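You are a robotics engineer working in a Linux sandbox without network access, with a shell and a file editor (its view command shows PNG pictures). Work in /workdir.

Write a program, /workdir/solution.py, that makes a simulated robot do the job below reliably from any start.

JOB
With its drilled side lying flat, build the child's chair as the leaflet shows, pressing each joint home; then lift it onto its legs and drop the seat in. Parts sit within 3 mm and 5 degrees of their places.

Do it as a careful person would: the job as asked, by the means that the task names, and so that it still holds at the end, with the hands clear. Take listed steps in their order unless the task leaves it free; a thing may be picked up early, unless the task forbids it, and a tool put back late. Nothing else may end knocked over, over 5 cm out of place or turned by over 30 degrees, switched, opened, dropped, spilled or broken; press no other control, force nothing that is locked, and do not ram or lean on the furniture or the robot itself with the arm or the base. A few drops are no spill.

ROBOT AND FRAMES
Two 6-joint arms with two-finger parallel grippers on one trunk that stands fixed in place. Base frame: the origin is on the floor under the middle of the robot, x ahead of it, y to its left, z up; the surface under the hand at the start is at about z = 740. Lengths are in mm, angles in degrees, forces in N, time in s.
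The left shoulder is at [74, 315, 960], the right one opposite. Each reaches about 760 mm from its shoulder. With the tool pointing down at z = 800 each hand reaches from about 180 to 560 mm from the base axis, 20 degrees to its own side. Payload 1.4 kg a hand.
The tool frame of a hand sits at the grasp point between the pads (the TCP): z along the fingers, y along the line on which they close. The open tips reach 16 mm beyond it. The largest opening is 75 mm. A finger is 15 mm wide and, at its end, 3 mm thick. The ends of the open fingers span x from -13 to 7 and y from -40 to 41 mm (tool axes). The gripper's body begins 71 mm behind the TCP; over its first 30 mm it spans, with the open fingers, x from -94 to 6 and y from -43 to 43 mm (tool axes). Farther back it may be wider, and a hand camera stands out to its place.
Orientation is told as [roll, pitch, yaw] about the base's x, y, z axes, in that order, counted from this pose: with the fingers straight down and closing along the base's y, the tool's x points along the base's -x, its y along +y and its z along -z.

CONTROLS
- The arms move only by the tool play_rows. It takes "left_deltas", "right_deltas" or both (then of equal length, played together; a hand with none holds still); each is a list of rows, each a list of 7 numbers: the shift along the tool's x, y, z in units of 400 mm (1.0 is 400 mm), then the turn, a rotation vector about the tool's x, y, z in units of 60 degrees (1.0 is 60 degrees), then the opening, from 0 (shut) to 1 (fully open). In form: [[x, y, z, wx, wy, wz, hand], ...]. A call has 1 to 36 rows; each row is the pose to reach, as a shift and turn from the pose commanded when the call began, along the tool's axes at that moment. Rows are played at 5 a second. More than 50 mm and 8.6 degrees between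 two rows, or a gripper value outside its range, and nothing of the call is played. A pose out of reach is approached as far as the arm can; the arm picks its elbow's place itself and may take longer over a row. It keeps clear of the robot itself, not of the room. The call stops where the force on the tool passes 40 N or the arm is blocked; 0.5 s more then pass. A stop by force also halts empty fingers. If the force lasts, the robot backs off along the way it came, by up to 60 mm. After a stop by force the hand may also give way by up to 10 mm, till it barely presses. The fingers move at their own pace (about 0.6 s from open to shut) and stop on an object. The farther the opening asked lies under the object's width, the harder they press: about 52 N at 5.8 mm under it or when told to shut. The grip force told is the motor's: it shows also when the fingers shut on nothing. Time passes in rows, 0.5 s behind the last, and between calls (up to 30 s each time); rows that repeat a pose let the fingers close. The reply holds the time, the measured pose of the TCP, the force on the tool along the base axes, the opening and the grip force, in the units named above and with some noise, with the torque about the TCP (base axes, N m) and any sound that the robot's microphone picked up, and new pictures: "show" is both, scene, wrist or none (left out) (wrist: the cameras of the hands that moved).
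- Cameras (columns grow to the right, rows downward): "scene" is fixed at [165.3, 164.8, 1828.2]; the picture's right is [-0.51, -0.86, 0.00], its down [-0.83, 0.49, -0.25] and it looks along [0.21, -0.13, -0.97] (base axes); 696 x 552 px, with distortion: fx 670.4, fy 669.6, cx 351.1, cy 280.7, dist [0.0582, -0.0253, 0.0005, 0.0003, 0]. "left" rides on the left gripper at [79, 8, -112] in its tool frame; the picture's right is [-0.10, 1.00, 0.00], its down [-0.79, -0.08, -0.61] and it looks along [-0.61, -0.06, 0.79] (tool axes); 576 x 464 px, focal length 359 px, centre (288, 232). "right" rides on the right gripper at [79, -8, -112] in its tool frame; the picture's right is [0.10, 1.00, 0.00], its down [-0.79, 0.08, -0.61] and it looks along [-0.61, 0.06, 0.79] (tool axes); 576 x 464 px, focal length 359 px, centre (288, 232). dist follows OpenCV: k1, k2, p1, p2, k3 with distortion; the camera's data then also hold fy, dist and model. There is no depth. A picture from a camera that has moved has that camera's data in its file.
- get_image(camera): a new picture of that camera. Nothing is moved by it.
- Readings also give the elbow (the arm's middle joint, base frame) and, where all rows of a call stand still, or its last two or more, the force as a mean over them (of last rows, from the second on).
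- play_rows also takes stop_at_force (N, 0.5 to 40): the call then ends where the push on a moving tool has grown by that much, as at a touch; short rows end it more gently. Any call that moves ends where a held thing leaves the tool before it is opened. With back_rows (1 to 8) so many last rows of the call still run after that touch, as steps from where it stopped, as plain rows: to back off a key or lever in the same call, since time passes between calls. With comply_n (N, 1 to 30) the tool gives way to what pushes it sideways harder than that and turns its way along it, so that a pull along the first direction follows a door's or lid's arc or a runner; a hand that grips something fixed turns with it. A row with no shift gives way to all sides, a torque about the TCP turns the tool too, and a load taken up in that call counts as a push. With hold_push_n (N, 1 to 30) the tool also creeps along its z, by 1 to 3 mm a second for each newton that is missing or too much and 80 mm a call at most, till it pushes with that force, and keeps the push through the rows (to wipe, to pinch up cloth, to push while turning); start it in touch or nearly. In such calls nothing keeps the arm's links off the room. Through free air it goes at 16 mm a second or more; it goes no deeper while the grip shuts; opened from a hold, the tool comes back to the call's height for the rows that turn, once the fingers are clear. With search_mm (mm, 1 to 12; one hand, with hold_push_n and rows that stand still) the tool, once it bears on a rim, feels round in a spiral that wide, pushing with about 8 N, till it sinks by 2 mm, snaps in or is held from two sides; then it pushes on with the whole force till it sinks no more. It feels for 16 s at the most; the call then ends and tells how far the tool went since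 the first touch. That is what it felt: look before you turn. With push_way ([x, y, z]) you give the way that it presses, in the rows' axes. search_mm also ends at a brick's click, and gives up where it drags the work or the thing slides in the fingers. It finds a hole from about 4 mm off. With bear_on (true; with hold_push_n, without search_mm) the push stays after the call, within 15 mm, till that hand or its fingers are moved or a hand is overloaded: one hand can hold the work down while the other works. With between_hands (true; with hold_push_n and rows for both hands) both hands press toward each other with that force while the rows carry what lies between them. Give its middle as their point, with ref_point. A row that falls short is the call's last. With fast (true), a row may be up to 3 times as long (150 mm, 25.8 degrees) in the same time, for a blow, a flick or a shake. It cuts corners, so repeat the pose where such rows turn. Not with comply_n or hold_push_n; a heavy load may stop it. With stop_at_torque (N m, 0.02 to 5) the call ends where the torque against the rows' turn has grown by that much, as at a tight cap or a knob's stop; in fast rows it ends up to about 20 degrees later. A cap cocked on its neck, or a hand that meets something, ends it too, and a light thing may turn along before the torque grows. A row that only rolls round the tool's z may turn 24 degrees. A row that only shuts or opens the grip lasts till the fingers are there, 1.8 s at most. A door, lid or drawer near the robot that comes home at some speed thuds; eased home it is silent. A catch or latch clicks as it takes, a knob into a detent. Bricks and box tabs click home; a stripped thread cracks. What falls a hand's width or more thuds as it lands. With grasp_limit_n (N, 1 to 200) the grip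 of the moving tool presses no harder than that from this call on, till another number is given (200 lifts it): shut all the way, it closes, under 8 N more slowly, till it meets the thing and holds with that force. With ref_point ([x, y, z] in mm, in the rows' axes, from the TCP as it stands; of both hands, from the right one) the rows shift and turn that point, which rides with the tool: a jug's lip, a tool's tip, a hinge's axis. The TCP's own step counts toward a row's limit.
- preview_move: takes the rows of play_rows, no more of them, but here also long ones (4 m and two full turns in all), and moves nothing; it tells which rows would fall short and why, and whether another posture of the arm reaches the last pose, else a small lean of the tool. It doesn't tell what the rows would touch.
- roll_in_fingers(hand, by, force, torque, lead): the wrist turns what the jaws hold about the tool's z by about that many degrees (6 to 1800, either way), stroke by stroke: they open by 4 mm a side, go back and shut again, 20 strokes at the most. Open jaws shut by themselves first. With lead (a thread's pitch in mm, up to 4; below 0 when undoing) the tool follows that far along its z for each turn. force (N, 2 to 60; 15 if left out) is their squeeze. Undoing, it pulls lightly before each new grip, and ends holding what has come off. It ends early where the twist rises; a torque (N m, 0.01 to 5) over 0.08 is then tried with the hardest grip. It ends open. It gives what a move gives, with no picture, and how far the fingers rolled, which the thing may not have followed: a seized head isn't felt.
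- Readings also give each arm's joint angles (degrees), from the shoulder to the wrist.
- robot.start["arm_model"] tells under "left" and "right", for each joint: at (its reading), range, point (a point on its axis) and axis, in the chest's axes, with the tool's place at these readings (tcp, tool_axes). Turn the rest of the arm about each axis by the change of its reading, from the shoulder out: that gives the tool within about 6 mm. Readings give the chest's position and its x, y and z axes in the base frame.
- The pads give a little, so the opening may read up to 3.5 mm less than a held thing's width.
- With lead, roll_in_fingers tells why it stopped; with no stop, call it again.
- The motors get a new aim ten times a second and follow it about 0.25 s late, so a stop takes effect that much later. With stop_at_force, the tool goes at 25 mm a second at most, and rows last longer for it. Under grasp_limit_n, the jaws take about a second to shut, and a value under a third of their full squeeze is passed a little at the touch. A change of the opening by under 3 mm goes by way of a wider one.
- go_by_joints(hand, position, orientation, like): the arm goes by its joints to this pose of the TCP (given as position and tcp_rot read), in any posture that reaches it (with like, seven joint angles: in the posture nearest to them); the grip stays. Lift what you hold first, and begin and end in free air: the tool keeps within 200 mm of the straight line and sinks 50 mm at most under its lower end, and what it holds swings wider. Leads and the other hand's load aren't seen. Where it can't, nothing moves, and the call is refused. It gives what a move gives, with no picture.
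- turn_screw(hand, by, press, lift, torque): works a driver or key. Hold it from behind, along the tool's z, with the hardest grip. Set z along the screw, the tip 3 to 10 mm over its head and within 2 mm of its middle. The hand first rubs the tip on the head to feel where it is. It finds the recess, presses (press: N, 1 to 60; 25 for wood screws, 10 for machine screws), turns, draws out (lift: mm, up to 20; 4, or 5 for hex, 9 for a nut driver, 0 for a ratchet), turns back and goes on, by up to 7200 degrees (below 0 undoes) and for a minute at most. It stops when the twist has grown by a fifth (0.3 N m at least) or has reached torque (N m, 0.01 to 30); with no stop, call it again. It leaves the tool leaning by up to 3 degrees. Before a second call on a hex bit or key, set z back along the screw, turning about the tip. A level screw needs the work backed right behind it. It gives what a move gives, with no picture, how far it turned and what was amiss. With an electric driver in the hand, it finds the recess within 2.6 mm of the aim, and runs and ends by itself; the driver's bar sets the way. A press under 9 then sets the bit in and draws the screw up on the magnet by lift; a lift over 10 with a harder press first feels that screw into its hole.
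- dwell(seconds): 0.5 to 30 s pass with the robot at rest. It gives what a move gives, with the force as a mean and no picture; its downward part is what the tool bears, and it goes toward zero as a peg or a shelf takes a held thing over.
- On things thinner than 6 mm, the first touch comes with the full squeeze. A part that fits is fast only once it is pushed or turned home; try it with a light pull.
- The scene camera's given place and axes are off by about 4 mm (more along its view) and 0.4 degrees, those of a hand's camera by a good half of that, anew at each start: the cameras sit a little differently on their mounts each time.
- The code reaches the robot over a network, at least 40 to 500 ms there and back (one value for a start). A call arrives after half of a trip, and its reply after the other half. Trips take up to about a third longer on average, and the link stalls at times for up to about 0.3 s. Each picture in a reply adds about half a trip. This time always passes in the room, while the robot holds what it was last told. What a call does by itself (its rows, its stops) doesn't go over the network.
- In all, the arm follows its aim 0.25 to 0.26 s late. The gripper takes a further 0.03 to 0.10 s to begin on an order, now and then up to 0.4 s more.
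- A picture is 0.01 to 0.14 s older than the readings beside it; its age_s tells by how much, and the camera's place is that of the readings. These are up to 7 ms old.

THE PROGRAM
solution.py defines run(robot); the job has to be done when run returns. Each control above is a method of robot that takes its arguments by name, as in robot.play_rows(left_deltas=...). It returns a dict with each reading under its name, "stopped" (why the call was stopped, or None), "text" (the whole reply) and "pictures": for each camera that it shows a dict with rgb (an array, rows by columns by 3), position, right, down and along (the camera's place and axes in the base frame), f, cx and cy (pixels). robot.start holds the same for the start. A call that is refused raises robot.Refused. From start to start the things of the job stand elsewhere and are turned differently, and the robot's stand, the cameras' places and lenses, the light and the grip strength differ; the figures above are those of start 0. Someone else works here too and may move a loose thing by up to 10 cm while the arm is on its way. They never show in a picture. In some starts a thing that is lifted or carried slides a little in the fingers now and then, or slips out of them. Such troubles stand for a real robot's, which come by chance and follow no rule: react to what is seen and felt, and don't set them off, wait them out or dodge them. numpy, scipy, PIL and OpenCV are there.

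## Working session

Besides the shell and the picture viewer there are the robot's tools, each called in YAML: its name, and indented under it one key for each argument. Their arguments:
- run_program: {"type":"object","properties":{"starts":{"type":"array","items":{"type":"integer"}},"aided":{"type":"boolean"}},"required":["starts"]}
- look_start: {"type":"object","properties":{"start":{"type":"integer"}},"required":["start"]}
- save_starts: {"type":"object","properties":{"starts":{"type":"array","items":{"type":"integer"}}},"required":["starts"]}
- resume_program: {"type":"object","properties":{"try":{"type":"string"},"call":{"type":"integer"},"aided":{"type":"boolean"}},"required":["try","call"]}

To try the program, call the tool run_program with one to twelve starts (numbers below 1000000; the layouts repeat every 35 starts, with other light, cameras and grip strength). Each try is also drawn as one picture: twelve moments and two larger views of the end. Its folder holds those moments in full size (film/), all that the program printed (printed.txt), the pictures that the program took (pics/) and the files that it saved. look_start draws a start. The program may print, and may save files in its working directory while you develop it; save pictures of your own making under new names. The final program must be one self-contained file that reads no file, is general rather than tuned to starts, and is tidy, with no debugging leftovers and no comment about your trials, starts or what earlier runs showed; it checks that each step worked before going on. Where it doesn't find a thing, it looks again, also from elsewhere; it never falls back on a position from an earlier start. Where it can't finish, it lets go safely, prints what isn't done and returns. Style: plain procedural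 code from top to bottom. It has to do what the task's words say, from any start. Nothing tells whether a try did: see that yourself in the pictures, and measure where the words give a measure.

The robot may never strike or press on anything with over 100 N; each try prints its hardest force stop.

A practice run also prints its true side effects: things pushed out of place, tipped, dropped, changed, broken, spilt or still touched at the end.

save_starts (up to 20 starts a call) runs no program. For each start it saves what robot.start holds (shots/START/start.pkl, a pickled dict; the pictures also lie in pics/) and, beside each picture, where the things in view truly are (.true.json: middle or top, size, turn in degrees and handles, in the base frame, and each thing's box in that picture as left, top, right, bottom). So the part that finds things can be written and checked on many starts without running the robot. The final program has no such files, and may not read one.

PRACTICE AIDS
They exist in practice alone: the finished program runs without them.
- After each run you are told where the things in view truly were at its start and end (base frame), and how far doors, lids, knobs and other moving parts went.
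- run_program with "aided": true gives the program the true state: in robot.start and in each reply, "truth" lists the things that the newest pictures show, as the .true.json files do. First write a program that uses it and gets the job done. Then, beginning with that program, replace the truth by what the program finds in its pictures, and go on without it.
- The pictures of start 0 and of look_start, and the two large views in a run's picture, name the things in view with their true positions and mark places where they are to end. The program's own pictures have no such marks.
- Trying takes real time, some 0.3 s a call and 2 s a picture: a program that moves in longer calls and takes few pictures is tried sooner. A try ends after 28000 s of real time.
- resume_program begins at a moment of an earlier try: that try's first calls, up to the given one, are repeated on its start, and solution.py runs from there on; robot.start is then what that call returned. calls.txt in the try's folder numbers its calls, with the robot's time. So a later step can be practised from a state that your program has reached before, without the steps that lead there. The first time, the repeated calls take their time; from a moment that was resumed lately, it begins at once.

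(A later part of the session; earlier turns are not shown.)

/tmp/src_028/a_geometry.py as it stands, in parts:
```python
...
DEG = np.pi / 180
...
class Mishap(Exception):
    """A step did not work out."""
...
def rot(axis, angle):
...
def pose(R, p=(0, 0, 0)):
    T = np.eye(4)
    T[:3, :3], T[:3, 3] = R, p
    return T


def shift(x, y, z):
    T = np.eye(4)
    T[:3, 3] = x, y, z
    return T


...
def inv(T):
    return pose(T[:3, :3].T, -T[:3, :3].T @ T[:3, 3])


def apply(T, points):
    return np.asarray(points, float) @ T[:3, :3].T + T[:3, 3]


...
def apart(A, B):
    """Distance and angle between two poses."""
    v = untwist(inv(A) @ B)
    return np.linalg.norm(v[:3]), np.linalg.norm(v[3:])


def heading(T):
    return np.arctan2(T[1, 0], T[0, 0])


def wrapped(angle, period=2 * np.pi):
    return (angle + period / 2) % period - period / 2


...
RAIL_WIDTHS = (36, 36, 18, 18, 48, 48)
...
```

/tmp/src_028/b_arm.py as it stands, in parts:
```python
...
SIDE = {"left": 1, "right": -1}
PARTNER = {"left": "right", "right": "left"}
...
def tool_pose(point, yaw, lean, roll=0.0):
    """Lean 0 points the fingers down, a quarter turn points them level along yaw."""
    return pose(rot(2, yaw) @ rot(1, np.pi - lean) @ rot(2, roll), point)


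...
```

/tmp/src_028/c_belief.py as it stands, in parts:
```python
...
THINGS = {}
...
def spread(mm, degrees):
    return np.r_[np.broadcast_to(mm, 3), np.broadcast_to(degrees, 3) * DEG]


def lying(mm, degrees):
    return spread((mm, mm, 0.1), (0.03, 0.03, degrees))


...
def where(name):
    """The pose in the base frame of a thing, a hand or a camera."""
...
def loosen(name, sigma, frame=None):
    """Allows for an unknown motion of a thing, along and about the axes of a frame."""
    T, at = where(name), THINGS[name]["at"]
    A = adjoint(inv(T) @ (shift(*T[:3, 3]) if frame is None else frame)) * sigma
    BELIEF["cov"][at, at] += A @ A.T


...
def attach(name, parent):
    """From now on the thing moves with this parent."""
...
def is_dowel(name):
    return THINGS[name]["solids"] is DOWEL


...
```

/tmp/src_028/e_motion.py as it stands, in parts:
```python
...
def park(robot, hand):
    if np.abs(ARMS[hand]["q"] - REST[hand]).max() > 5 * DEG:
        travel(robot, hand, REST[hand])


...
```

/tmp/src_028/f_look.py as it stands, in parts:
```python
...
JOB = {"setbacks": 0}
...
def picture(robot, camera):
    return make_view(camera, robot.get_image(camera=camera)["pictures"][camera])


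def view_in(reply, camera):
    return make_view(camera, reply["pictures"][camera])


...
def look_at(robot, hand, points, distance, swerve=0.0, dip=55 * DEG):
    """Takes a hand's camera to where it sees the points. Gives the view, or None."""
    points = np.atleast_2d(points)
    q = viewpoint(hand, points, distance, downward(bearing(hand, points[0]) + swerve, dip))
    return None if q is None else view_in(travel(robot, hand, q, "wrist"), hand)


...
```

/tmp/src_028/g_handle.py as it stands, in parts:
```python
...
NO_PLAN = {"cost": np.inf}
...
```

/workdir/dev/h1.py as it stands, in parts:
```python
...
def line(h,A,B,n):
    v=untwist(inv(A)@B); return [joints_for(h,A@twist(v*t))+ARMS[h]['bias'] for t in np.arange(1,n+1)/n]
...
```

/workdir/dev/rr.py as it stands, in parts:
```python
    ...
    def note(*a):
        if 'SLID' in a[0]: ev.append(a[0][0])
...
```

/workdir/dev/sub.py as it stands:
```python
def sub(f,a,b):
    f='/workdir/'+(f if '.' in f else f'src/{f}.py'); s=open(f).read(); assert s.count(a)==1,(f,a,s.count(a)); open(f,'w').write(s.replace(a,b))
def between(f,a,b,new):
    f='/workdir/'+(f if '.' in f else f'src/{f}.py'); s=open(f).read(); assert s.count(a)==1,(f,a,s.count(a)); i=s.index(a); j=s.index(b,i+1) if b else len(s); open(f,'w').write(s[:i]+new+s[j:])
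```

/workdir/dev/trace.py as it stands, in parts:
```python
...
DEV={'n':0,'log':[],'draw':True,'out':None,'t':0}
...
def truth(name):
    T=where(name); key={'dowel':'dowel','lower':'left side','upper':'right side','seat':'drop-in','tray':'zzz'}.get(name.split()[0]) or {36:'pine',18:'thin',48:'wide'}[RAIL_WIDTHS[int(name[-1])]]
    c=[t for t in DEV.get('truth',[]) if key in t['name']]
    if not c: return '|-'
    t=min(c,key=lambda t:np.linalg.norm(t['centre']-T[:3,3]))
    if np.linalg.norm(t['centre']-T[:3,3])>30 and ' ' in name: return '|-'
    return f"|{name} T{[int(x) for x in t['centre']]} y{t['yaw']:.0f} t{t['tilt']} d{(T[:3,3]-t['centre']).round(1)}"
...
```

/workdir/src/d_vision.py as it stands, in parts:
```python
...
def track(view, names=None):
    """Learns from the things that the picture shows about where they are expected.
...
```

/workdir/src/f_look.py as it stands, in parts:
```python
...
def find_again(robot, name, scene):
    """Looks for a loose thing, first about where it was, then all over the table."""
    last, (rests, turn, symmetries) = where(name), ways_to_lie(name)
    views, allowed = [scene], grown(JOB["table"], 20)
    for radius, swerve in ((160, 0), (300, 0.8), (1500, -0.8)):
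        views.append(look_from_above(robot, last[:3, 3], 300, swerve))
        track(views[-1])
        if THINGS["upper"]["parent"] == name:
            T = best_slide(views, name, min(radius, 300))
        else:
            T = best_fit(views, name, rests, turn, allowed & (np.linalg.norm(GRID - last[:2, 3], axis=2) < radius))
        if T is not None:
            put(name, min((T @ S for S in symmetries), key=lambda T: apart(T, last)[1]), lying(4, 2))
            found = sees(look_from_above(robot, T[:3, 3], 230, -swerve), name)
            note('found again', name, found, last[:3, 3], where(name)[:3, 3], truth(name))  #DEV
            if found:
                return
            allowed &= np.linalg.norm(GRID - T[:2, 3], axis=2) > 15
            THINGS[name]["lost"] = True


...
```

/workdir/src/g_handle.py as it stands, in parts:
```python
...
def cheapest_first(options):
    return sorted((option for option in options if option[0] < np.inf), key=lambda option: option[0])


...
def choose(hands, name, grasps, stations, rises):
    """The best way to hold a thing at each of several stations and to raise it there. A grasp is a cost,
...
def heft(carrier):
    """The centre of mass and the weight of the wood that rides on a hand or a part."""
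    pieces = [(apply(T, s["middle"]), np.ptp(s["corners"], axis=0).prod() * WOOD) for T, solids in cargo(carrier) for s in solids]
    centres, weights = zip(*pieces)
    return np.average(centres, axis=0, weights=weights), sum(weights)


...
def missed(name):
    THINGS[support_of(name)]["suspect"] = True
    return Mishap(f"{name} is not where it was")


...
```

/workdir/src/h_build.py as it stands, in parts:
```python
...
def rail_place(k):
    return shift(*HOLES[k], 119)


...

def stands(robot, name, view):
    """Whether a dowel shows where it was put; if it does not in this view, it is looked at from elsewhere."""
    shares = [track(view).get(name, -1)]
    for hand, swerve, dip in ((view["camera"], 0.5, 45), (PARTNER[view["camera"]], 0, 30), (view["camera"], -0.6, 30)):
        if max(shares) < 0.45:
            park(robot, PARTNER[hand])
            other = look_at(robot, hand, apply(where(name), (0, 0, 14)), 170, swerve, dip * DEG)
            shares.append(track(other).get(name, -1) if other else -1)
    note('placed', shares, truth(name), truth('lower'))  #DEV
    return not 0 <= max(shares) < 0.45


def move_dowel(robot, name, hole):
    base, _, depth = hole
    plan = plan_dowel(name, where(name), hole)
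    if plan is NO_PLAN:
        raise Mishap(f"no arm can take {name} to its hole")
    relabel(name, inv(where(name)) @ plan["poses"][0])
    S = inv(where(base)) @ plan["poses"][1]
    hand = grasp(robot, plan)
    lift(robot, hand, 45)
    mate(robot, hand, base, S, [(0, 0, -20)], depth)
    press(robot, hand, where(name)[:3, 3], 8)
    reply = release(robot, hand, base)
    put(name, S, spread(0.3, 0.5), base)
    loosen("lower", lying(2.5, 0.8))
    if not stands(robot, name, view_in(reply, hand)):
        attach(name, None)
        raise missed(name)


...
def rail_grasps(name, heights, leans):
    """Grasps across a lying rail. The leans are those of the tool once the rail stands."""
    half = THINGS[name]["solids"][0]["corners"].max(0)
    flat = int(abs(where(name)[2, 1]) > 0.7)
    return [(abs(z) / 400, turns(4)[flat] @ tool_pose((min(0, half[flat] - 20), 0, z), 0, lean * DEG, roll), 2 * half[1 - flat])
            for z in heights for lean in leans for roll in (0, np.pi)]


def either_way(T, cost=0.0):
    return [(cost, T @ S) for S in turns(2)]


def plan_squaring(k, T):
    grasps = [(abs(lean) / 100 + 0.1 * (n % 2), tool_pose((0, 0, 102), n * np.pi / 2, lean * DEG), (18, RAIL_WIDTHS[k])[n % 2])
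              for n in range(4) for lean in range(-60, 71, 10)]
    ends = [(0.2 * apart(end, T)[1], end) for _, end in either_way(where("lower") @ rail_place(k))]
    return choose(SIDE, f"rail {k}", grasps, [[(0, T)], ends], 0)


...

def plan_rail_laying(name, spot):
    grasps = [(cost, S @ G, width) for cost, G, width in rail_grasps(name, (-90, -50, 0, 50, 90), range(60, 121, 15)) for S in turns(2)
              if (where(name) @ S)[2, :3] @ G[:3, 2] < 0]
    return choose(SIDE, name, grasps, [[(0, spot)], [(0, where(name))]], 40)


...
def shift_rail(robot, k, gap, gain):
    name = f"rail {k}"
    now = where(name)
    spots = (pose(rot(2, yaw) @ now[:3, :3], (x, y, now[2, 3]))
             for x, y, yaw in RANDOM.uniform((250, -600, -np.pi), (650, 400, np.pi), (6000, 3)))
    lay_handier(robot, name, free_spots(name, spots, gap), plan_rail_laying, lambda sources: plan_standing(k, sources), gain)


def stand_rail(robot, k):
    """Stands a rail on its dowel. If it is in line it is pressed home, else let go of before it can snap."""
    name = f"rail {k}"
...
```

```bash
cd /workdir && for d in runs/02[3-8]_*; do grep -E "left the tool|slipped|found again (rail|dowel|seat|upper)|thud" $d/notes.txt | cut -c1-190 | sed "s|^|${d:5} |"; done; ls runs | grep -c -E "^02[3-8]"
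```

```text
024_start41 [640s c205] found again rail 4 True [ 435.96 -455.17  763.49] [ 434.63 -454.88  764.  ] |-
024_start43 [936s c259] found again seat True [ 623.02 -431.46  809.1 ] [ 623.35 -430.68  808.99] |seat T[625, -430, 797] y-90 t0 d[-1.6 -0.7 12. ]
024_start43 [1522s c431] found again upper True [439.48 123.79 748.99] [439.42 123.8  748.98] |upper T[444, 125, 749] y-90 t0 d[-4.6 -1.2 -0. ]
024_start48 [356s c101] found again rail 5 True [ 306.47 -441.08  763.95] [ 306.09 -440.53  764.  ] |-
024_start50 [692s c200] found again rail 5 True [ 436.74 -436.4   763.91] [ 436.49 -436.37  764.  ] |-
024_start52 [600s c200] found again rail 4 True [ 407.91 -466.32  763.84] [ 407.64 -466.46  764.  ] |-
026_start37 [410s c111] found again rail 0 True [ 309.35 -173.18  758.04] [ 309.4  -173.06  758.  ] |rail 0 T[309, -175, 758] y-84 t90 d[ 0.4  1.9 -0. ]
026_start37 [780s c214] found again rail 3 True [ 314.29 -235.32  748.93] [ 279.85 -313.88  749.  ] |rail 3 T[281, -315, 749] y-92 t90 d[-1.2  1.1 -0. ]
026_start37 [1166s c316] found again rail 4 True [ 346.4  -493.47  763.93] [ 346.3  -493.94  763.97] |rail 4 T[348, -494, 764] y136 t90 d[-1.7  0.1 -0. ]
026_start38 [1105s c305]    >> heard: thud
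026_start38 [1342s c369]    >> heard: thud
026_start38 [2011s c508] found again seat True [ 667.7  -331.97  808.93] [ 668.65 -331.3   808.99] |seat T[675, -330, 797] y-90 t0 d[-6.3 -1.3 12. ]
026_start39 [626s c173] found again rail 2 True [ 373.91 -351.34  749.  ] [ 444.48 -291.46  749.  ] |rail 2 T[440, -295, 749] y-86 t90 d[4.5 3.5 0. ]
026_start41 [692s c212] found again rail 4 True [ 435.36 -456.3   763.93] [ 434.32 -456.37  764.  ] |-
026_start41 [884s c262] found again rail 4 True [ 434.88 -456.44  763.94] [ 434.44 -456.19  764.  ] |-
026_start41 [896s c264] found again rail 5 True [ 304.92 -373.    763.95] [ 304.45 -371.84  764.  ] |rail 5 T[311, -369, 764] y164 t90 d[-6.6 -2.8  0. ]
026_start41 [1704s c506] found again seat True [ 670.06 -284.43  809.07] [ 669.94 -284.36  808.99] |seat T[675, -280, 797] y-90 t0 d[-5.1 -4.4 12. ]
027_start80 [1605s c434]    >> stopped in row 10 (left hand): the held thing left the tool; the commanded pose is now the measured one
027_start80 [1605s c434] SETBACK fit_upper () upper has slipped out of the fingers
027_start80 [1629s c439] found again upper True [515.   114.25 943.08] [508.27 147.4  748.98] |upper T[506, 150, 749] y-87 t0 d[ 2.3 -2.6 -0. ]
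027_start84 [504s c140]    >> stopped in row 8 (right hand): the held thing left the tool; the commanded pose is now the measured one
027_start84 [504s c140] SETBACK fit_rail (1,) rail 1 has slipped out of the fingers
027_start84 [521s c145] found again rail 1 True [ 325.97 -394.08  857.57] [ 320.11 -299.89  758.  ] |rail 1 T[315, -297, 758] y-82 t90 d[ 5.1 -2.9  0. ]
027_start88 [1631s c494]    >> stopped in row 13 (right hand): the held thing left the tool; the commanded pose is now the measured one
027_start89 [1690s c470] found again seat True [ 674.06 -280.22  808.93] [ 674.88 -280.11  808.99] |seat T[675, -280, 797] y-90 t0 d[-0.1 -0.1 12. ]
027_start93 [607s c164] found again rail 4 True [ 407.9  -476.11  763.89] [ 407.62 -476.36  764.  ] |-
027_start94 [458s c128]    >> stopped in row 35 (right hand): the held thing left the tool; the commanded pose is now the measured one
027_start94 [458s c128] SETBACK fit_rail (0,) rail 0 has slipped out of the fingers
027_start94 [476s c133] found again rail 0 True [ 290.83 -203.95  799.65] [ 291.64 -205.85  758.  ] |rail 0 T[289, -209, 758] y-93 t90 d[ 2.6  3.2 -0. ]
027_start94 [1186s c330] found again rail 5 True [ 328.98 -467.23  763.85] [ 328.28 -467.06  764.  ] |rail 5 T[325, -470, 764] y140 t90 d[ 3.3  2.9 -0. ]
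028_start60 [175s c39] found again rail 5 True [ 359.02 -401.64  764.  ] [ 358.35 -401.85  764.  ] |-
028_start60 [746s c205] found again rail 3 True [ 353.87 -306.85  748.98] [ 432.31 -331.31  749.  ] |rail 3 T[430, -330, 749] y-87 t90 d[ 2.3 -1.3  0. ]
028_start60 [903s c244] found again rail 5 True [ 250.12 -594.93  764.  ] [ 250.25 -594.47  764.  ] |rail 5 T[249, -593, 764] y114 t90 d[ 1.3 -1.5 -0. ]
028_start61 [412s c121] found again rail 0 True [ 377.36 -178.36  758.04] [ 377.48 -178.31  758.  ] |rail 0 T[373, -179, 758] y-87 t90 d[4.5 0.7 0. ]
028_start61 [715s c205] found again rail 3 True [ 344.99 -295.52  748.94] [ 388.67 -264.11  749.  ] |rail 3 T[384, -265, 749] y-90 t90 d[4.7 0.9 0. ]
028_start63 [528s c172] found again rail 2 True [ 427.8  -262.34  748.97] [ 427.61 -262.41  749.  ] |rail 2 T[433, -260, 749] y-86 t90 d[-5.4 -2.4 -0. ]
028_start64 [1885s c561] found again seat False [ 577.27 -283.46  809.03] [ 569.55 -208.44  809.  ] |seat T[568, -199, 790] y-55 t16 d[ 1.5 -9.4 19. ]
028_start64 [1904s c563] found again seat False [ 577.27 -283.46  809.03] [ 568.44 -198.79  809.  ] |seat T[568, -199, 790] y-55 t16 d[ 0.4  0.2 19. ]
028_start64 [1919s c565] found again seat False [ 577.27 -283.46  809.03] [ 572.84 -206.94  809.  ] |seat T[568, -199, 790] y-55 t16 d[ 4.8 -7.9 19. ]
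028_start65 [516s c148]    >> stopped in row 9 (right hand): the held thing left the tool; the commanded pose is now the measured one
028_start65 [516s c148] SETBACK fit_rail (1,) rail 1 has slipped out of the fingers
028_start65 [534s c153] found again rail 1 True [ 356.07 -267.11  845.4 ] [ 370.34 -273.72  758.  ] |rail 1 T[374, -275, 758] y-77 t90 d[-3.7  1.3  0. ]
028_start65 [1016s c292] found again rail 4 True [ 330.58 -503.28  763.98] [ 330.1  -503.46  764.  ] |rail 4 T[337, -504, 764] y-91 t90 d[-6.9  0.5  0. ]
028_start66 [903s c266] found again rail 4 True [ 421.31 -501.26  764.02] [ 421.83 -501.13  764.  ] |rail 4 T[417, -501, 764] y-87 t90 d[ 4.8 -0.1  0. ]
028_start67 [438s c134] found again rail 1 True [ 383.29 -156.79  757.99] [ 382.46 -156.31  758.  ] |rail 1 T[383, -153, 758] y-90 t90 d[-0.5 -3.3 -0. ]
028_start67 [904s c266] found again seat True [ 624.73 -284.27  809.02] [ 624.08 -285.3   808.99] |seat T[625, -280, 797] y-90 t0 d[-0.9 -5.3 12. ]
028_start69 [560s c164] found again rail 5 True [ 377.72 -585.02  763.94] [ 377.41 -584.83  764.  ] |-
51
```

```bash
cd /workdir && python3 - <<'F'
exec(open('/workdir/dev/sub.py').read())
between('h_build','def plan_squaring','def plan_rail_laying','''def plan_squaring(k, T, share=1.0):
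    """Takes a rail that stands at the pose T by its top and turns it by this share of the way into line."""
    grasps = [(abs(lean) / 100 + 0.1 * (n % 2), tool_pose((0, 0, 102), n * np.pi / 2, lean * DEG), (18, RAIL_WIDTHS[k])[n % 2])
              for n in range(4) for lean in range(-60, 71, 10)]
    place = where("lower") @ rail_place(k)
    yaw = heading(inv(place) @ T)
    ends = [(0.2 * abs(turn), place @ pose(rot(2, yaw + share * turn))) for turn in wrapped(np.array([0, np.pi]) - yaw)]
    return choose(SIDE, f"rail {k}", grasps, [[(0, T)], ends], 0)


def plan_standing(k, sources):
    """A rail may be stood out of line, if it could be turned back even from a little farther."""
    grasps = rail_grasps(f"rail {k}", (-60, -30, 0, 30, 60, 90), range(35, 116, 10))
    place = where("lower") @ rail_place(k)
    stands = either_way(place)
    for yaw in np.r_[-75:0:15, 15:91:15] * DEG:
        stands += either_way(place @ pose(rot(2, yaw)), 0.7 + plan_squaring(k, place @ pose(rot(2, 1.06 * yaw)))["cost"])
    sources = [option for cost, T in sources for option in either_way(T, cost)]
    return choose(SIDE, f"rail {k}", grasps, [cheapest_first(stands), sources], 50)


''')
sub('h_build','''    name = f"rail {k}"
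    plan, back = plan_squaring(k, where(name)), inv(where("lower"))
    loosen(name, spread(0, (1.5, 1.5, 1)) * (2 if JOB["setbacks"] else 1), where(name) @ shift(0, 0, -110))
''','''    name = f"rail {k}"
    if JOB["setbacks"]:
        loosen(name, spread(0, 3), where(name) @ shift(0, 0, -110))
        check_standing(robot, name, "right", picture(robot, "scene"))
    plan, back = plan_squaring(k, where(name)), inv(where("lower"))
    if plan is NO_PLAN:
        plan = plan_squaring(k, where(name), 0.3)
    loosen(name, spread(0, (1.5, 1.5, 1)), where(name) @ shift(0, 0, -110))
''')
between('h_build','def stands(','def move_dowel','''def check_standing(robot, name, nearer, view):
    """Makes sure that a dowel or a rail shows where it was stood, in this view or from elsewhere."""
    shares = [track(view).get(name, -1)]
    for hand, swerve, dip in ((nearer, 0.5, 45), (PARTNER[nearer], 0, 30), (nearer, -0.6, 30)):
        if max(shares) < 0.45:
            park(robot, PARTNER[hand])
            other = look_at(robot, hand, apply(where(name), (0, 0, 14 if is_dowel(name) else 110)), 170, swerve, dip * DEG)
            shares.append(track(other).get(name, -1) if other else -1)
    note('placed', shares, truth(name), truth('lower'))  #DEV
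    if 0 <= max(shares) < 0.45:
        attach(name, None)
        raise missed(name)


''')
sub('h_build','''    if not stands(robot, name, view_in(reply, hand)):
        attach(name, None)
        raise missed(name)
''','''    check_standing(robot, name, hand, view_in(reply, hand))
''')
sub('g_handle','''    centres, weights = zip(*pieces)
''','''    if not pieces:
        raise Mishap(f"{carrier} is not found")
    centres, weights = zip(*pieces)
''')
sub('f_look','''    """Looks for a loose thing, first about where it was, then all over the table."""''','''    """Looks for a loose thing, first about where it was, then all over the table and on top of other things."""''')
sub('f_look','''        if THINGS["upper"]["parent"] == name:
            T = best_slide''','''        tilt = (radius > 160 or JOB["setbacks"] > 2) and not is_dowel(name) and name not in ("lower", "tray")
        if THINGS["upper"]["parent"] == name:
            T = best_slide''')
sub('f_look','axis=2) < radius))','axis=2) < radius), tilt)')
sub('f_look','apart(T, last)[1]), lying(4, 2))','apart(T, last)[1]), spread(4, 3) if tilt else lying(4, 2))')
F
grep -A200 "STEP drop_seat_in" runs/028_start64/notes.txt | grep -v -E "view|cand" | cut -c1-230 | head -50;  grep -E "seat down|seat tipped|seat eased|plan seat" runs/02[78]*/notes.txt | grep -v start64 | grep -v CHECK| cut -c6-190
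```

```text
[1601s c482] STEP drop_seat_in ()
[1601s c482] plan seat right 1.6 17 [ 0.82  0.5  -0.27] [-103.   -35.    -4.5] [-24.  41. 128. -28. -48.  70.] [ 70.  62.  53.   1.  50. 121.] [ 73.  61.  54.   2.  52. 123.]
[1623s c486] ease right [ 0.34 -1.24 -0.63] [-0.08  0.13 -0.13  0.03  0.07 -0.02] bias [-0.1  -0.18  0.04  0.02  0.01 -0.13] F [ 2.8 -1.1 -4.6]
[1623s c486] doubt [0.89 0.72 0.26]
[1626s c487] ease right [ 1.32 -0.57 -0.27] [ 0.05  0.33 -0.37 -0.3  -0.07  0.07] bias [-0.11 -0.23  0.1   0.06  0.02 -0.14] F [-0.1 -0.9  0.6]
[1627s c488] grasped seat 9.0 |seat T[580, -278, 806] y-87 t9 d[-2.7 -5.5  3. ]
[1633s c489] lifted |seat T[580, -280, 907] y-88 t12 d[ 4.9 -5.9 12.2] [ 483.95 -321.34  937.  ] [ 0.5  0.7 -4.3] (array([-8.66, -1.47, 84.38]), np.float64(3.1324968))
[1660s c494] ease right [ 2.11 -1.8   2.13] [-0.29 -0.34  0.48 -0.25 -0.19 -0.02] bias [ 0.09  0.01 -0.24  0.24  0.16 -0.12] F [ 2.7  6.  -3.5]
[1660s c495] look [ 0.8  -1.24  0.32  0.55 -1.35  0.31] [0.7  0.38 0.23] |seat T[451, 340, 954] y-99 t0 d[ 1.5 -2.5 11.8] |lower T[526, 450, 940] y-14 t90 d[ 0.6 -2.5  0. ]
[1660s c495] CHECKPOINT seat lined up
[1664s c496] ease right [-0.91  0.5   1.48] [ 0.06 -0.08  0.   -0.05 -0.06 -0.14] bias [ 0.09  0.01 -0.24  0.24  0.16 -0.12] F [ -3.5 -10.5  -0.6]
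[1666s c497] ease right [-1.71  0.84 -1.82] [ 0.25  0.27 -0.12 -0.04  0.26 -0.19] bias [ 0.09  0.01 -0.24  0.24  0.16 -0.12] F [-3.2 -8.8 -1.3]
[1670s c498] ease right [ 0.76  0.29 -0.62] [ 0.06  0.41 -0.44 -0.07  0.18  0.14] bias [ 0.09  0.01 -0.24  0.24  0.16 -0.12] F [ 1.3  2.2 -3.7]
[1670s c499] threaded True [22.48 17.89  1.73 22.64 18.63  1.73 22.63 18.26  1.08] |seat T[476, 338, 950] y-104 t0 d[ 2.4 -2.6 11.7] |lower T[526, 449, 940] y-14 t90 d[ 0.9 -1.6  0. ]
[1673s c500] ease right [-1.36  1.84  1.98] [ 0.19  0.21 -0.74  0.47  0.18  0.23] bias [-0.04 -0.13  0.28 -0.09  0.04 -0.28] F [ 0.   0.1 -2.1]
[1673s c501] look [ 2.14  0.15 -0.74  0.86  0.61 -0.75  1.86  0.38 -1.14] [0.63 0.56 0.23] |seat T[491, 338, 950] y-104 t0 d[ 1.4 -3.6 11.8] |lower T[526, 450, 940] y-14 t90 d[ 0.8 -2.6  0. ]
[1676s c502] ease right [ 1.76 -0.29  1.14] [-0.16  0.21 -0.41 -0.1   0.06 -0.2 ] bias [ 0.07 -0.28  0.57 -0.02 -0.01 -0.14] F [ 2.9  8.5 -5.3]
[1676s c503] look [ 0.96 -0.01 -0.71  0.76 -0.04 -0.71  0.44 -0.03 -0.68] [0.53 0.46 0.2 ] |seat T[491, 337, 949] y-104 t0 d[ 1.7 -3.  11.7] |lower T[526, 450, 940] y-14 t90 d[ 0.9 -2.6  0. ]
[1679s c504] ease right [0.21 0.13 9.35] [ 0.05 -0.52 -0.29 -0.14  0.35 -0.03] bias [ 0.07 -0.28  0.57 -0.02 -0.01 -0.14] F [ 0.1  3.5 -3.3]
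[1679s c504] seat down 15.5 [15.55  1.2   2.29 11.61  3.12  2.24 13.16  2.15  0.57] |seat T[493, 335, 941] y-104 t1 d[ 1.1 -3.4 11.4]
[1691s c506] ease right [ 1.34 -0.71  9.33] [-0.11 -0.32 -0.18 -1.17  0.27 -0.21] bias [ 0.07 -0.28  0.57 -0.02 -0.01 -0.14] F [-4.2 -8.2 -0.4]
[1691s c506] seat down 17.11 [17.2   1.64  1.67 11.34  2.93  1.59 13.56  2.28  0.48] |seat T[492, 336, 941] y-104 t1 d[ 2.1 -4.  11.9]
[1702s c508] ease right [ 1.95  1.04 10.47] [-0.14 -0.18 -1.07 -0.11  0.14 -0.16] bias [ 0.07 -0.28  0.57 -0.02 -0.01 -0.14] F [ 2.9 10.8 -4.8]
[1702s c508] seat down 15.18 [15.26  1.3  -0.59 11.52  2.14 -0.63 12.79  1.72 -1.36] |seat T[493, 338, 941] y-104 t1 d[ 2.2 -4.2 11.1]
[1705s c509] ease right [-2.3   1.08 -1.92] [ 0.27  0.15  0.22 -0.29 -0.1   0.04] bias [ 0.07 -0.28  0.57 -0.02 -0.01 -0.14] F [ 1.2  0.7 -4.7]
[1708s c510] ease right [ 1.45 -0.91 -1.86] [-0.09 -0.01  0.34 -0.05 -0.18  0.06] bias [ 0.07 -0.28  0.57 -0.02 -0.01 -0.14] F [ 1.7  7.4 -4.6]
[1718s c512] ease right [-0.45  0.2   0.19] [ 0.09 -0.    0.36 -0.73 -0.15 -0.06] bias [ 0.   -0.28  0.31  0.49  0.09 -0.1 ] F [ 3.3 13.2 -4.2]
[1718s c513] look [-0.28  0.79 -0.7  -1.48  0.57 -0.68] [0.45 0.42 0.16] |seat T[452, 355, 953] y-108 t0 d[ 2.3 -3.9 11.3] |lower T[526, 453, 940] y-13 t90 d[ 0.9 -2.8 -0. ]
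[1718s c513] CHECKPOINT seat lined up
[1722s c514] ease right [ 1.19  0.03 -1.71] [-0.11  0.38 -0.69  0.81  0.1  -0.03] bias [ 0.   -0.28  0.31  0.49  0.09 -0.1 ] F [ -3.4 -13.2  -1.6]
[1724s c515] ease right [ 0.63 -1.01 -1.8 ] [ 0.02  0.09 -0.16  0.77  0.43  0.28] bias [ 0.   -0.28  0.31  0.49  0.09 -0.1 ] F [ 0.8  1.5 -2.8]
[1728s c516] ease right [ 0.37 -0.47 -2.76] [-0.05  0.21  0.05  0.06  0.09 -0.12] bias [ 0.   -0.28  0.31  0.49  0.09 -0.1 ] F [ 0.1  3.8 -4.7]
[1728s c517] threaded True [19.5  18.24 -2.6  20.99 17.28 -2.6  20.58 17.76 -1.76] |seat T[480, 343, 948] y-103 t1 d[ 0.6 -1.7 11.6] |lower T[526, 453, 940] y-13 t90 d[ 0.9 -2.6  0. ]
[1731s c518] ease right [ 2.12  0.33 -1.22] [-0.22  0.28 -0.63  0.87 -0.16  0.12] bias [ 0.16 -0.47  0.75 -0.12  0.21 -0.18] F [ 0.8  5.4 -7.3]
[1731s c519] look [-3.    0.18 -1.28 -1.38  0.23 -1.29 -2.02  0.21 -1.33] [0.27 0.31 0.26] |seat T[493, 339, 947] y-103 t1 d[ 0.9 -1.6 11. ] |lower T[526, 453, 940] y-13 t90 d[ 1.1 -2.6 -0. ]
[1734s c520] ease right [-1.37  0.24  0.1 ] [ 0.18 -0.12  0.21  0.01  0.01  0.01] bias [ 0.04 -0.39  0.61 -0.12  0.2  -0.19] F [-0.6 -0.9 -3.5]
[1734s c521] look [0.1  0.86 0.33 0.6  1.19 0.33 0.12 1.03 0.04] [0.23 0.27 0.22] |seat T[492, 338, 949] y-103 t0 d[ 0.7 -1.9 11.3] |lower T[526, 453, 940] y-13 t90 d[ 1.1 -2.6 -0. ]
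[1737s c522] ease right [-1.01 -0.18  8.75] [ 0.13 -0.59  0.17 -0.79  0.29 -0.17] bias [ 0.04 -0.39  0.61 -0.12  0.2  -0.19] F [ 0.6  2.4 -3.3]
[1737s c522] seat down 15.0 [15.08  3.27  1.08 11.01  3.98  1.04 12.47  3.62  0.42] |seat T[493, 337, 941] y-103 t1 d[ 0.9 -1.8 10.8]
[1748s c524] ease right [0.09 0.7  9.24] [ 0.07 -0.19 -0.73 -0.47  0.49 -0.48] bias [ 0.04 -0.39  0.61 -0.12  0.2  -0.19] F [ 1.4  5.6 -3. ]
[1748s c524] seat down 15.69 [15.87  2.79  0.82 11.97  4.35  0.78 12.77  3.56 -0.59] |seat T[494, 338, 941] y-104 t1 d[ 0.2 -2.2 11.3]
[1759s c526] ease right [-0.49  0.72  7.78] [ 0.17 -0.17 -0.69 -0.23  0.63 -0.45] bias [ 0.04 -0.39  0.61 -0.12  0.2  -0.19] F [ -3.4 -11.8   0.4]
[1759s c526] seat down 14.08 [14.26  1.74  1.74 11.45  3.93  1.71 11.75  2.82 -0.21] |seat T[494, 338, 940] y-104 t1 d[ 0.8 -2.9 11.2]
[1762s c527] ease right [-0.55 -0.98  0.03] [ 0.1  -0.15  0.5  -0.64  0.19 -0.25] bias [ 0.04 -0.39  0.61 -0.12  0.2  -0.19] F [ 2.2  5.2 -3.6]
[1765s c528] ease right [ 0.45 -0.44 -0.01] [ 0.01 -0.03  0.09 -0.08  0.05 -0.05] bias [ 0.04 -0.39  0.61 -0.12  0.2  -0.19] F [-1.8 -0.4 -3. ]
[1777s c530] ease right [-3.08  0.01  1.94] [ 0.29 -0.24  0.32 -0.25  0.39  0.06] bias [-0.17 -0.22  0.38  0.06 -0.07 -0.24] F [-0.4 -4.1 -4.9]
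[1777s c531] look [1.68 1.55 1.35 0.5  2.05 1.39] [0.22 0.2  0.18] |seat T[449, 341, 954] y-98 t0 d[ 0.7 -1.9 12.3] |lower T[525, 453, 940] y-13 t90 d[ 0.3 -2.7  0. ]
[1780s c532] ease right [ 0.82 -0.31 -1.61] [-0.17  0.1   0.09 -0.06 -0.22 -0.31] bias [-0.05 -0.29  0.32  0.1   0.09 -0.02] F [ 0.9  3.7 -3.5]
[1780s c533] look [-1.94  0.58 -0.41 -0.34  0.14 -0.46] [0.2  0.19 0.16] |seat T[451, 342, 952] y-98 t1 d[ 0.6 -1.9 11.7] |lower T[525, 453, 940] y-13 t90 d[ 0.3 -2.7  0. ]
[1780s c533] CHECKPOINT seat lined up
027_start80/notes.txt:[1950s c516] plan seat right 0.6 17 [ 0.94  0.32 -0.1 ] [-103.   -35.    -4.5] [-35.  65.  96. -49. -54.  80.] [ 60.  49.  87. -31.  62. 108.] [ 64.  49.  88. -28.
027_start80/notes.txt:[2050s c542] seat down 7.61 [7.54 2.41 1.01 5.64 3.03 1.   6.65 2.72 0.46] |seat T[570, 174, 934] y-112 t1 d[ 4.  -2.5 11.6]
027_start80/notes.txt:[2056s c544] seat tipped [-1.74  3.22  0.49 -1.73  2.77  0.49  8.6   2.71  0.88] |seat T[570, 173, 933] y-112 t3 d[ 4.1 -1.5 10.3]
027_start82/notes.txt:[1624s c489] plan seat right 0.94 17 [ 0.91 -0.   -0.41] [-103.     0.    -4.5] [ -9.  36. 115. -17.  -4.  79.] [ 66.  39.  85.  -4.  45. 112.] [ 68.  35.  91.  -5
027_start82/notes.txt:[1707s c514] seat down 7.11 [ 7.18  2.81 -0.35  5.79  3.19 -0.36  6.01  2.99 -0.69] |seat T[507, 250, 934] y-73 t0 d[ 2.5  1.1 11.2]
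027_start82/notes.txt:[1714s c516] seat tipped [-2.08  3.7  -0.29 -1.74  3.66 -0.29  8.64  3.39 -0.27] |seat T[507, 249, 933] y-73 t3 d[ 2.3  1.8 10.3]
027_start84/notes.txt:[1827s c518] plan seat right 1.12 17 [ 0.91  0.   -0.41] [-103.    -0.    -4.5] [-22.  27. 133. -20. -12.  75.] [ 68.  31.  97.   0.  50. 125.] [ 72.  28. 101.   2
027_start84/notes.txt:[1939s c550] seat down 12.88 [13.11  4.67 -1.3   8.49  4.18 -1.35  9.41  4.42 -0.92] |seat T[461, 207, 938] y-78 t1 d[ 1.3 -2.9 10.9]
027_start84/notes.txt:[1951s c552] seat down 6.06 [ 6.1   2.48  0.28  4.01  2.98  0.27  4.79  2.73 -0.17] |seat T[463, 206, 932] y-78 t1 d[ 1.1 -2.6 11.9]
027_start84/notes.txt:[1957s c554] seat tipped [-1.94  3.46  0.02 -1.96  3.77  0.02  8.18  3.35 -0.25] |seat T[462, 205, 933] y-78 t3 d[ 1.6 -1.5 10. ]
027_start86/notes.txt:[1590s c441] plan seat left 0.92 17 [ 0.95 -0.32 -0.  ] [-103.    35.    -4.5] [-47.  84.  65. -61. -26. -92.] [ 37.  36. 124. -72.  67. -90.] [ 40.  33. 130. -74.
027_start86/notes.txt:[1671s c462] seat down 6.68 [6.83 3.59 0.55 6.41 3.89 0.54 5.79 3.74 0.28] |seat T[603, 358, 934] y-99 t0 d[-2.5  5.9 11.3]
027_start86/notes.txt:[1677s c464] seat tipped [-2.04  3.37 -0.78 -2.2   3.42 -0.78  7.88  3.13 -0.82] |seat T[604, 359, 932] y-99 t3 d[-2.6  5.9 10.9]
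027_start88/notes.txt:[1533s c465] plan seat right 1.36 17 [ 0.7   0.72 -0.07] [-103.   -70.    -4.5] [ -20.   59.  114.  -60.  -64. -102.] [ 65.  44.  99. -40.  65. -77.] [ 69.  46.  9
027_start88/notes.txt:[1614s c488] seat down 8.33 [7.61 2.39 1.01 5.4  3.36 1.   7.22 2.87 0.16] |seat T[531, 61, 934] y-136 t1 d[-1.  -3.5 11.9]
027_start88/notes.txt:[1620s c490] seat tipped [-3.3   2.52  1.27 -2.35  2.69  1.27  7.16  2.34  1.08] |seat T[532, 60, 932] y-135 t3 d[-2.  -3.4 10.1]
027_start88/notes.txt:[1707s c514] plan seat right 0.87 17 [0.7  0.72 0.  ] [-103.   -70.    -4.5] [ 64.  42. 112. -58.  58. -88.] [ 61.  42. 113. -61.  55. -90.] [ 65.  43. 111. -60.  
027_start88/notes.txt:[1754s c523] plan seat right 1.07 17 [0.7  0.72 0.  ] [-103.   -70.    -4.5] [ 64.  43. 112. -58.  58. -88.] [ 61.  42. 113. -62.  55. -90.] [ 65.  43. 111. -60.  
027_start88/notes.txt:[1818s c535] plan seat right 1.25 17 [0.7  0.72 0.  ] [-103.   -70.    -4.5] [ 64.  43. 112. -59.  57. -88.] [ 61.  42. 113. -62.  55. -90.] [ 65.  43. 111. -60.  
027_start88/notes.txt:[1868s c544] plan seat left 2.09 17 [ 0.99 -0.13 -0.1 ] [-103.    35.    -4.5] [ -1.  22. 137. -52.  45. -82.] [ -3.  27. 133. -62.  45. -85.] [  0.  24. 139. -64.
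027_start88/notes.txt:[1897s c549] plan seat left 1.72 17 [ 0.92 -0.39 -0.1 ] [-103.    70.    -4.5] [  6.  32. 118. -34.  66. -72.] [  4.  36. 114. -47.  66. -80.] [  6.  32. 120. -48.
027_start89/notes.txt:[1636s c457] plan seat left 1.09 17 [ 0.94 -0.32 -0.1 ] [-103.    35.    -4.5] [ -50.   90.   38.  -25.  -31. -104.] [ 33.  32. 121. -47.  67. -80.] [ 36.  29. 126
027_start89/notes.txt:[1690s c470] plan seat left 1.16 17 [ 0.94 -0.32 -0.1 ] [-103.    35.    -4.5] [ -50.   91.   37.  -25.  -30. -104.] [ 33.  32. 122. -48.  67. -80.] [ 36.  28. 126
027_start89/notes.txt:[1776s c492] seat down 9.97 [10.45  2.42  1.75  7.01  3.68  1.72  5.95  3.03  0.58] |seat T[587, 320, 934] y-105 t1 d[ 1.2  2.  12.1]
027_start89/notes.txt:[1782s c494] seat tipped [-1.8   2.36  0.86 -1.76  3.21  0.86  8.18  2.52  0.11] |seat T[587, 321, 933] y-105 t3 d[ 2.   1.5 10.1]
027_start91/notes.txt:[1679s c485] plan seat left 1.67 17 [ 0.99 -0.13  0.  ] [-103.    35.    -4.5] [-59.  79.  78. -64. -52. -92.] [ 48.  28. 143. -77.  67. -89.] [ 53.  27. 146. -78.
027_start91/notes.txt:[1760s c508] seat down 7.39 [ 7.61  3.77 -0.61  4.84  3.55 -0.63  4.93  3.66 -0.44] |seat T[494, 387, 933] y-102 t1 d[ 4.   4.1 11.5]
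027_start91/notes.txt:[1765s c510] seat tipped [-0.88  2.84  0.81 -1.32  3.46  0.81  9.24  2.86  0.28] |seat T[494, 386, 933] y-102 t3 d[ 4.8  3.9 11. ]
027_start92/notes.txt:[1492s c437] plan seat right 1.63 17 [ 0.82  0.5  -0.27] [-103.   -35.    -4.5] [-32.  41. 123. -20. -53.  55.] [ 73.  52.  72.  -6.  57. 122.] [ 77.  53.  70.  -2
027_start92/notes.txt:[1573s c459] seat down 15.25 [15.28  3.91 -0.96 11.11  3.17 -1.   12.87  3.54 -0.34] |seat T[470, 286, 941] y-109 t1 d[ 8.8  0.8 11.1]
027_start92/notes.txt:[1584s c461] seat down 12.0 [11.49  2.76 -0.39  7.3   2.69 -0.43  9.88  2.73 -0.34] |seat T[470, 286, 937] y-109 t1 d[ 9.5  0.4 11.8]
027_start92/notes.txt:[1596s c463] seat down 10.54 [10.57  2.12  0.02  8.38  2.75  0.    9.26  2.43 -0.55] |seat T[470, 287, 937] y-109 t1 d[ 9.8 -0.7 11.5]
027_start92/notes.txt:[1601s c465] seat tipped [-1.37  3.07 -1.21 -0.99  2.7  -1.21  9.02  2.61 -0.9 ] |seat T[471, 286, 933] y-109 t3 d[ 9.   1.  10.9]
027_start93/notes.txt:[1748s c474] plan seat right 1.1 17 [ 0.7   0.72 -0.07] [-103.   -70.    -4.5] [ -27.   58.  112.  -53.  -71. -107.] [ 69.  69.  50. -24.  48. -79.] [ 72.  70.  49
027_start94/notes.txt:[2094s c583] plan seat right 1.26 17 [ 0.91  0.   -0.41] [-103.     0.    -4.5] [ 11.  27. 135. -21.   7. -80.] [ 68.  27. 104.   3.  51. -52.] [ 71.  25. 107.   6
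027_start94/notes.txt:[2173s c607] seat down 5.9 [5.97 1.96 0.65 5.07 2.34 0.65 5.11 2.15 0.31] |seat T[462, 80, 933] y-82 t0 d[-0.8  5.4 11.4]
027_start94/notes.txt:[2179s c609] seat tipped [-1.3   2.55  1.53 -1.46  2.89  1.53  8.86  2.44  1.24] |seat T[461, 80, 933] y-82 t3 d[ 0.1  4.5 10.8]
028_start60/notes.txt:[1637s c456] plan seat right 1.33 17 [ 0.81  0.56 -0.17] [-103.   -70.    -4.5] [ -29.   42.  131.  -45.  -60. -112.] [ 72.  64.  51. -10.  54. -66.] [ 75.  65.  4
028_start60/notes.txt:[1725s c479] seat down 7.01 [7.01 3.84 0.56 6.07 4.08 0.56 6.5  3.96 0.34] |seat T[528, 286, 934] y-110 t0 d[ 4.5 -0.7 11.6]
028_start60/notes.txt:[1731s c481] seat tipped [-2.72  4.57  0.34 -1.78  4.56  0.33 14.34  3.84  0.27] |seat T[528, 286, 936] y-109 t5 d[ 4.7 -0.6 10.6]
028_start60/notes.txt:[1736s c483] seat eased [ 1.13  3.62 -0.53  1.29  3.07 -0.53 10.71  3.1  -0.05] |seat T[529, 286, 932] y-110 t2 d[ 4.6 -0.3 13.9]
028_start61/notes.txt:[1666s c493] plan seat right 0.92 17 [ 0.9   0.32 -0.29] [-103.   -35.    -4.5] [-24.  44. 117. -24. -36.  70.] [ 65.  56.  63.   2.  53. 118.] [ 68.  54.  66.   3
028_start61/notes.txt:[1776s c528] seat down 12.32 [11.83  4.57 -1.63  6.75  4.23 -1.69  9.76  4.4  -1.35] |seat T[538, 276, 937] y-100 t1 d[ 5.6  0.5 11.5]
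028_start61/notes.txt:[1787s c530] seat down 10.09 [9.84 2.77 1.14 4.92 3.07 1.08 7.6  2.92 0.85] |seat T[539, 273, 935] y-100 t1 d[ 5.5  0.9 11.5]
028_start61/notes.txt:[1793s c532] seat tipped [-1.88  4.21 -0.88 -1.73  4.09 -0.88 15.27  3.38 -0.79] |seat T[539, 274, 937] y-100 t5 d[ 5.4  1.9 10.2]
028_start61/notes.txt:[1798s c534] seat eased [-0.77  2.16 -0.71 -0.36  1.62 -0.71  9.44  1.62 -0.25] |seat T[541, 274, 932] y-100 t2 d[ 5.2  1.2 12.3]
028_start62/notes.txt:[1566s c483] plan seat right 0.97 17 [ 0.9   0.32 -0.29] [-103.   -35.    -4.5] [-27.  38. 129. -28. -38.  70.] [ 58.  35. 105. -30.  21. 103.] [ 61.  31. 112. -32
028_start62/notes.txt:[1639s c505] seat down 7.99 [ 8.16  2.95 -0.28  6.76  3.14 -0.29  6.47  3.04 -0.45] |seat T[473, 270, 934] y-73 t0 d[-1.7 -1.8 11.8]
028_start62/notes.txt:[1646s c507] seat tipped [-1.46  3.19  0.73 -1.59  3.76  0.73 15.34  2.73  0.24] |seat T[473, 269, 937] y-73 t5 d[-1.1 -1.5 10.4]
028_start62/notes.txt:[1650s c509] seat eased [-1.02  2.96 -1.08 -1.09  2.8  -1.08  9.06  2.61 -0.94] |seat T[474, 270, 931] y-73 t2 d[-2.4 -1.  12.9]
028_start63/notes.txt:[1446s c455] plan seat right 1.25 17 [ 0.68  0.72 -0.15] [-103.   -70.    -4.5] [ -22.   47.  118.  -39.  -66. -109.] [ 66.  64.  55. -24.  29. -73.] [ 69.  62.  5
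028_start63/notes.txt:[1558s c494] seat down 7.68 [ 7.77  2.81  0.43  6.45  3.55  0.43  6.6   3.18 -0.23] |seat T[577, 339, 934] y-101 t0 d[-1.4 -3.3 12. ]
028_start63/notes.txt:[1564s c496] seat tipped [-2.44  3.51  1.03 -1.72  4.1   1.03 14.48  3.08  0.46] |seat T[577, 338, 936] y-101 t5 d[-1.4 -2.9 10.9]
028_start63/notes.txt:[1569s c498] seat eased [-1.67  4.8  -0.17 -2.19  4.21 -0.17  7.82  4.25  0.37] |seat T[577, 338, 931] y-101 t2 d[-2.4 -2.2 12. ]
028_start67/notes.txt:[1476s c442] plan seat right 1.17 17 [ 0.86  0.32 -0.39] [-103.   -35.    -4.5] [-17.  38. 118. -13. -29.  79.] [ 67.  78.  13.  34.  50. 133.] [ 69.  76.  18.  34
028_start67/notes.txt:[1554s c465] seat down 10.16 [10.2   2.15  0.7   7.24  2.58  0.68  8.42  2.37  0.32] |seat T[550, 327, 936] y-100 t1 d[ 1.8 -3.6 11.6]
028_start67/notes.txt:[1560s c467] seat tipped [-3.14  2.89  1.03 -2.68  3.27  1.03 13.65  2.35  0.66] |seat T[551, 327, 936] y-100 t5 d[ 0.8 -3.9  9.9]
028_start67/notes.txt:[1564s c469] seat eased [-2.41  2.75 -0.23 -1.26  2.59 -0.23  8.02  2.41 -0.14] |seat T[551, 327, 931] y-100 t2 d[ 1.  -2.9 12. ]
028_start68/notes.txt:[1596s c443] plan seat right 1.4 17 [ 0.86  0.32 -0.39] [-103.   -35.    -4.5] [-20.  30. 132. -19. -32.  73.] [ 74.  66.  37.  25.  53. 134.] [ 77.  65.  38.  28.
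028_start68/notes.txt:[1704s c466] seat down 7.98 [ 8.    2.87 -0.16  5.53  3.15 -0.18  6.56  3.01 -0.42] |seat T[468, 349, 934] y-97 t1 d[ 2.3 -1.2 11.8]
028_start68/notes.txt:[1711s c468] seat tipped [-2.89  2.81  0.74 -2.72  3.04  0.74 13.75  2.2   0.53] |seat T[468, 348, 936] y-97 t4 d[ 3.1 -1.2 10. ]
028_start68/notes.txt:[1716s c470] seat eased [-1.1   4.28 -1.95 -0.48  3.61 -1.96  9.08  3.69 -1.4 ] |seat T[468, 349, 932] y-97 t2 d[ 1.9  0.2 12.1]
028_start69/notes.txt:[1741s c504] plan seat right 1.04 17 [ 0.94  0.32 -0.1 ] [-103.   -35.    -4.5] [-38.  61. 109. -56. -55.  75.] [ 65.  47.  90. -30.  68. 107.] [ 69.  47.  90. -26
028_start69/notes.txt:[1826s c529] seat down 8.99 [ 8.99  4.52 -0.29  6.07  4.25 -0.31  7.47  4.38 -0.07] |seat T[527, 179, 935] y-111 t1 d[-4.6 -4.2 11.6]
028_start69/notes.txt:[1831s c531] seat tipped [-1.5   3.22  0.02 -1.5   3.2   0.02 15.17  2.48  0.04] |seat T[529, 178, 936] y-111 t5 d[-4.8 -4.  11.4]
028_start69/notes.txt:[1836s c533] seat eased [ 0.8   3.13 -0.88  1.04  2.96 -0.88 10.68  2.8  -0.75] |seat T[529, 178, 932] y-111 t3 d[-4.8 -3.1 13.7]
```

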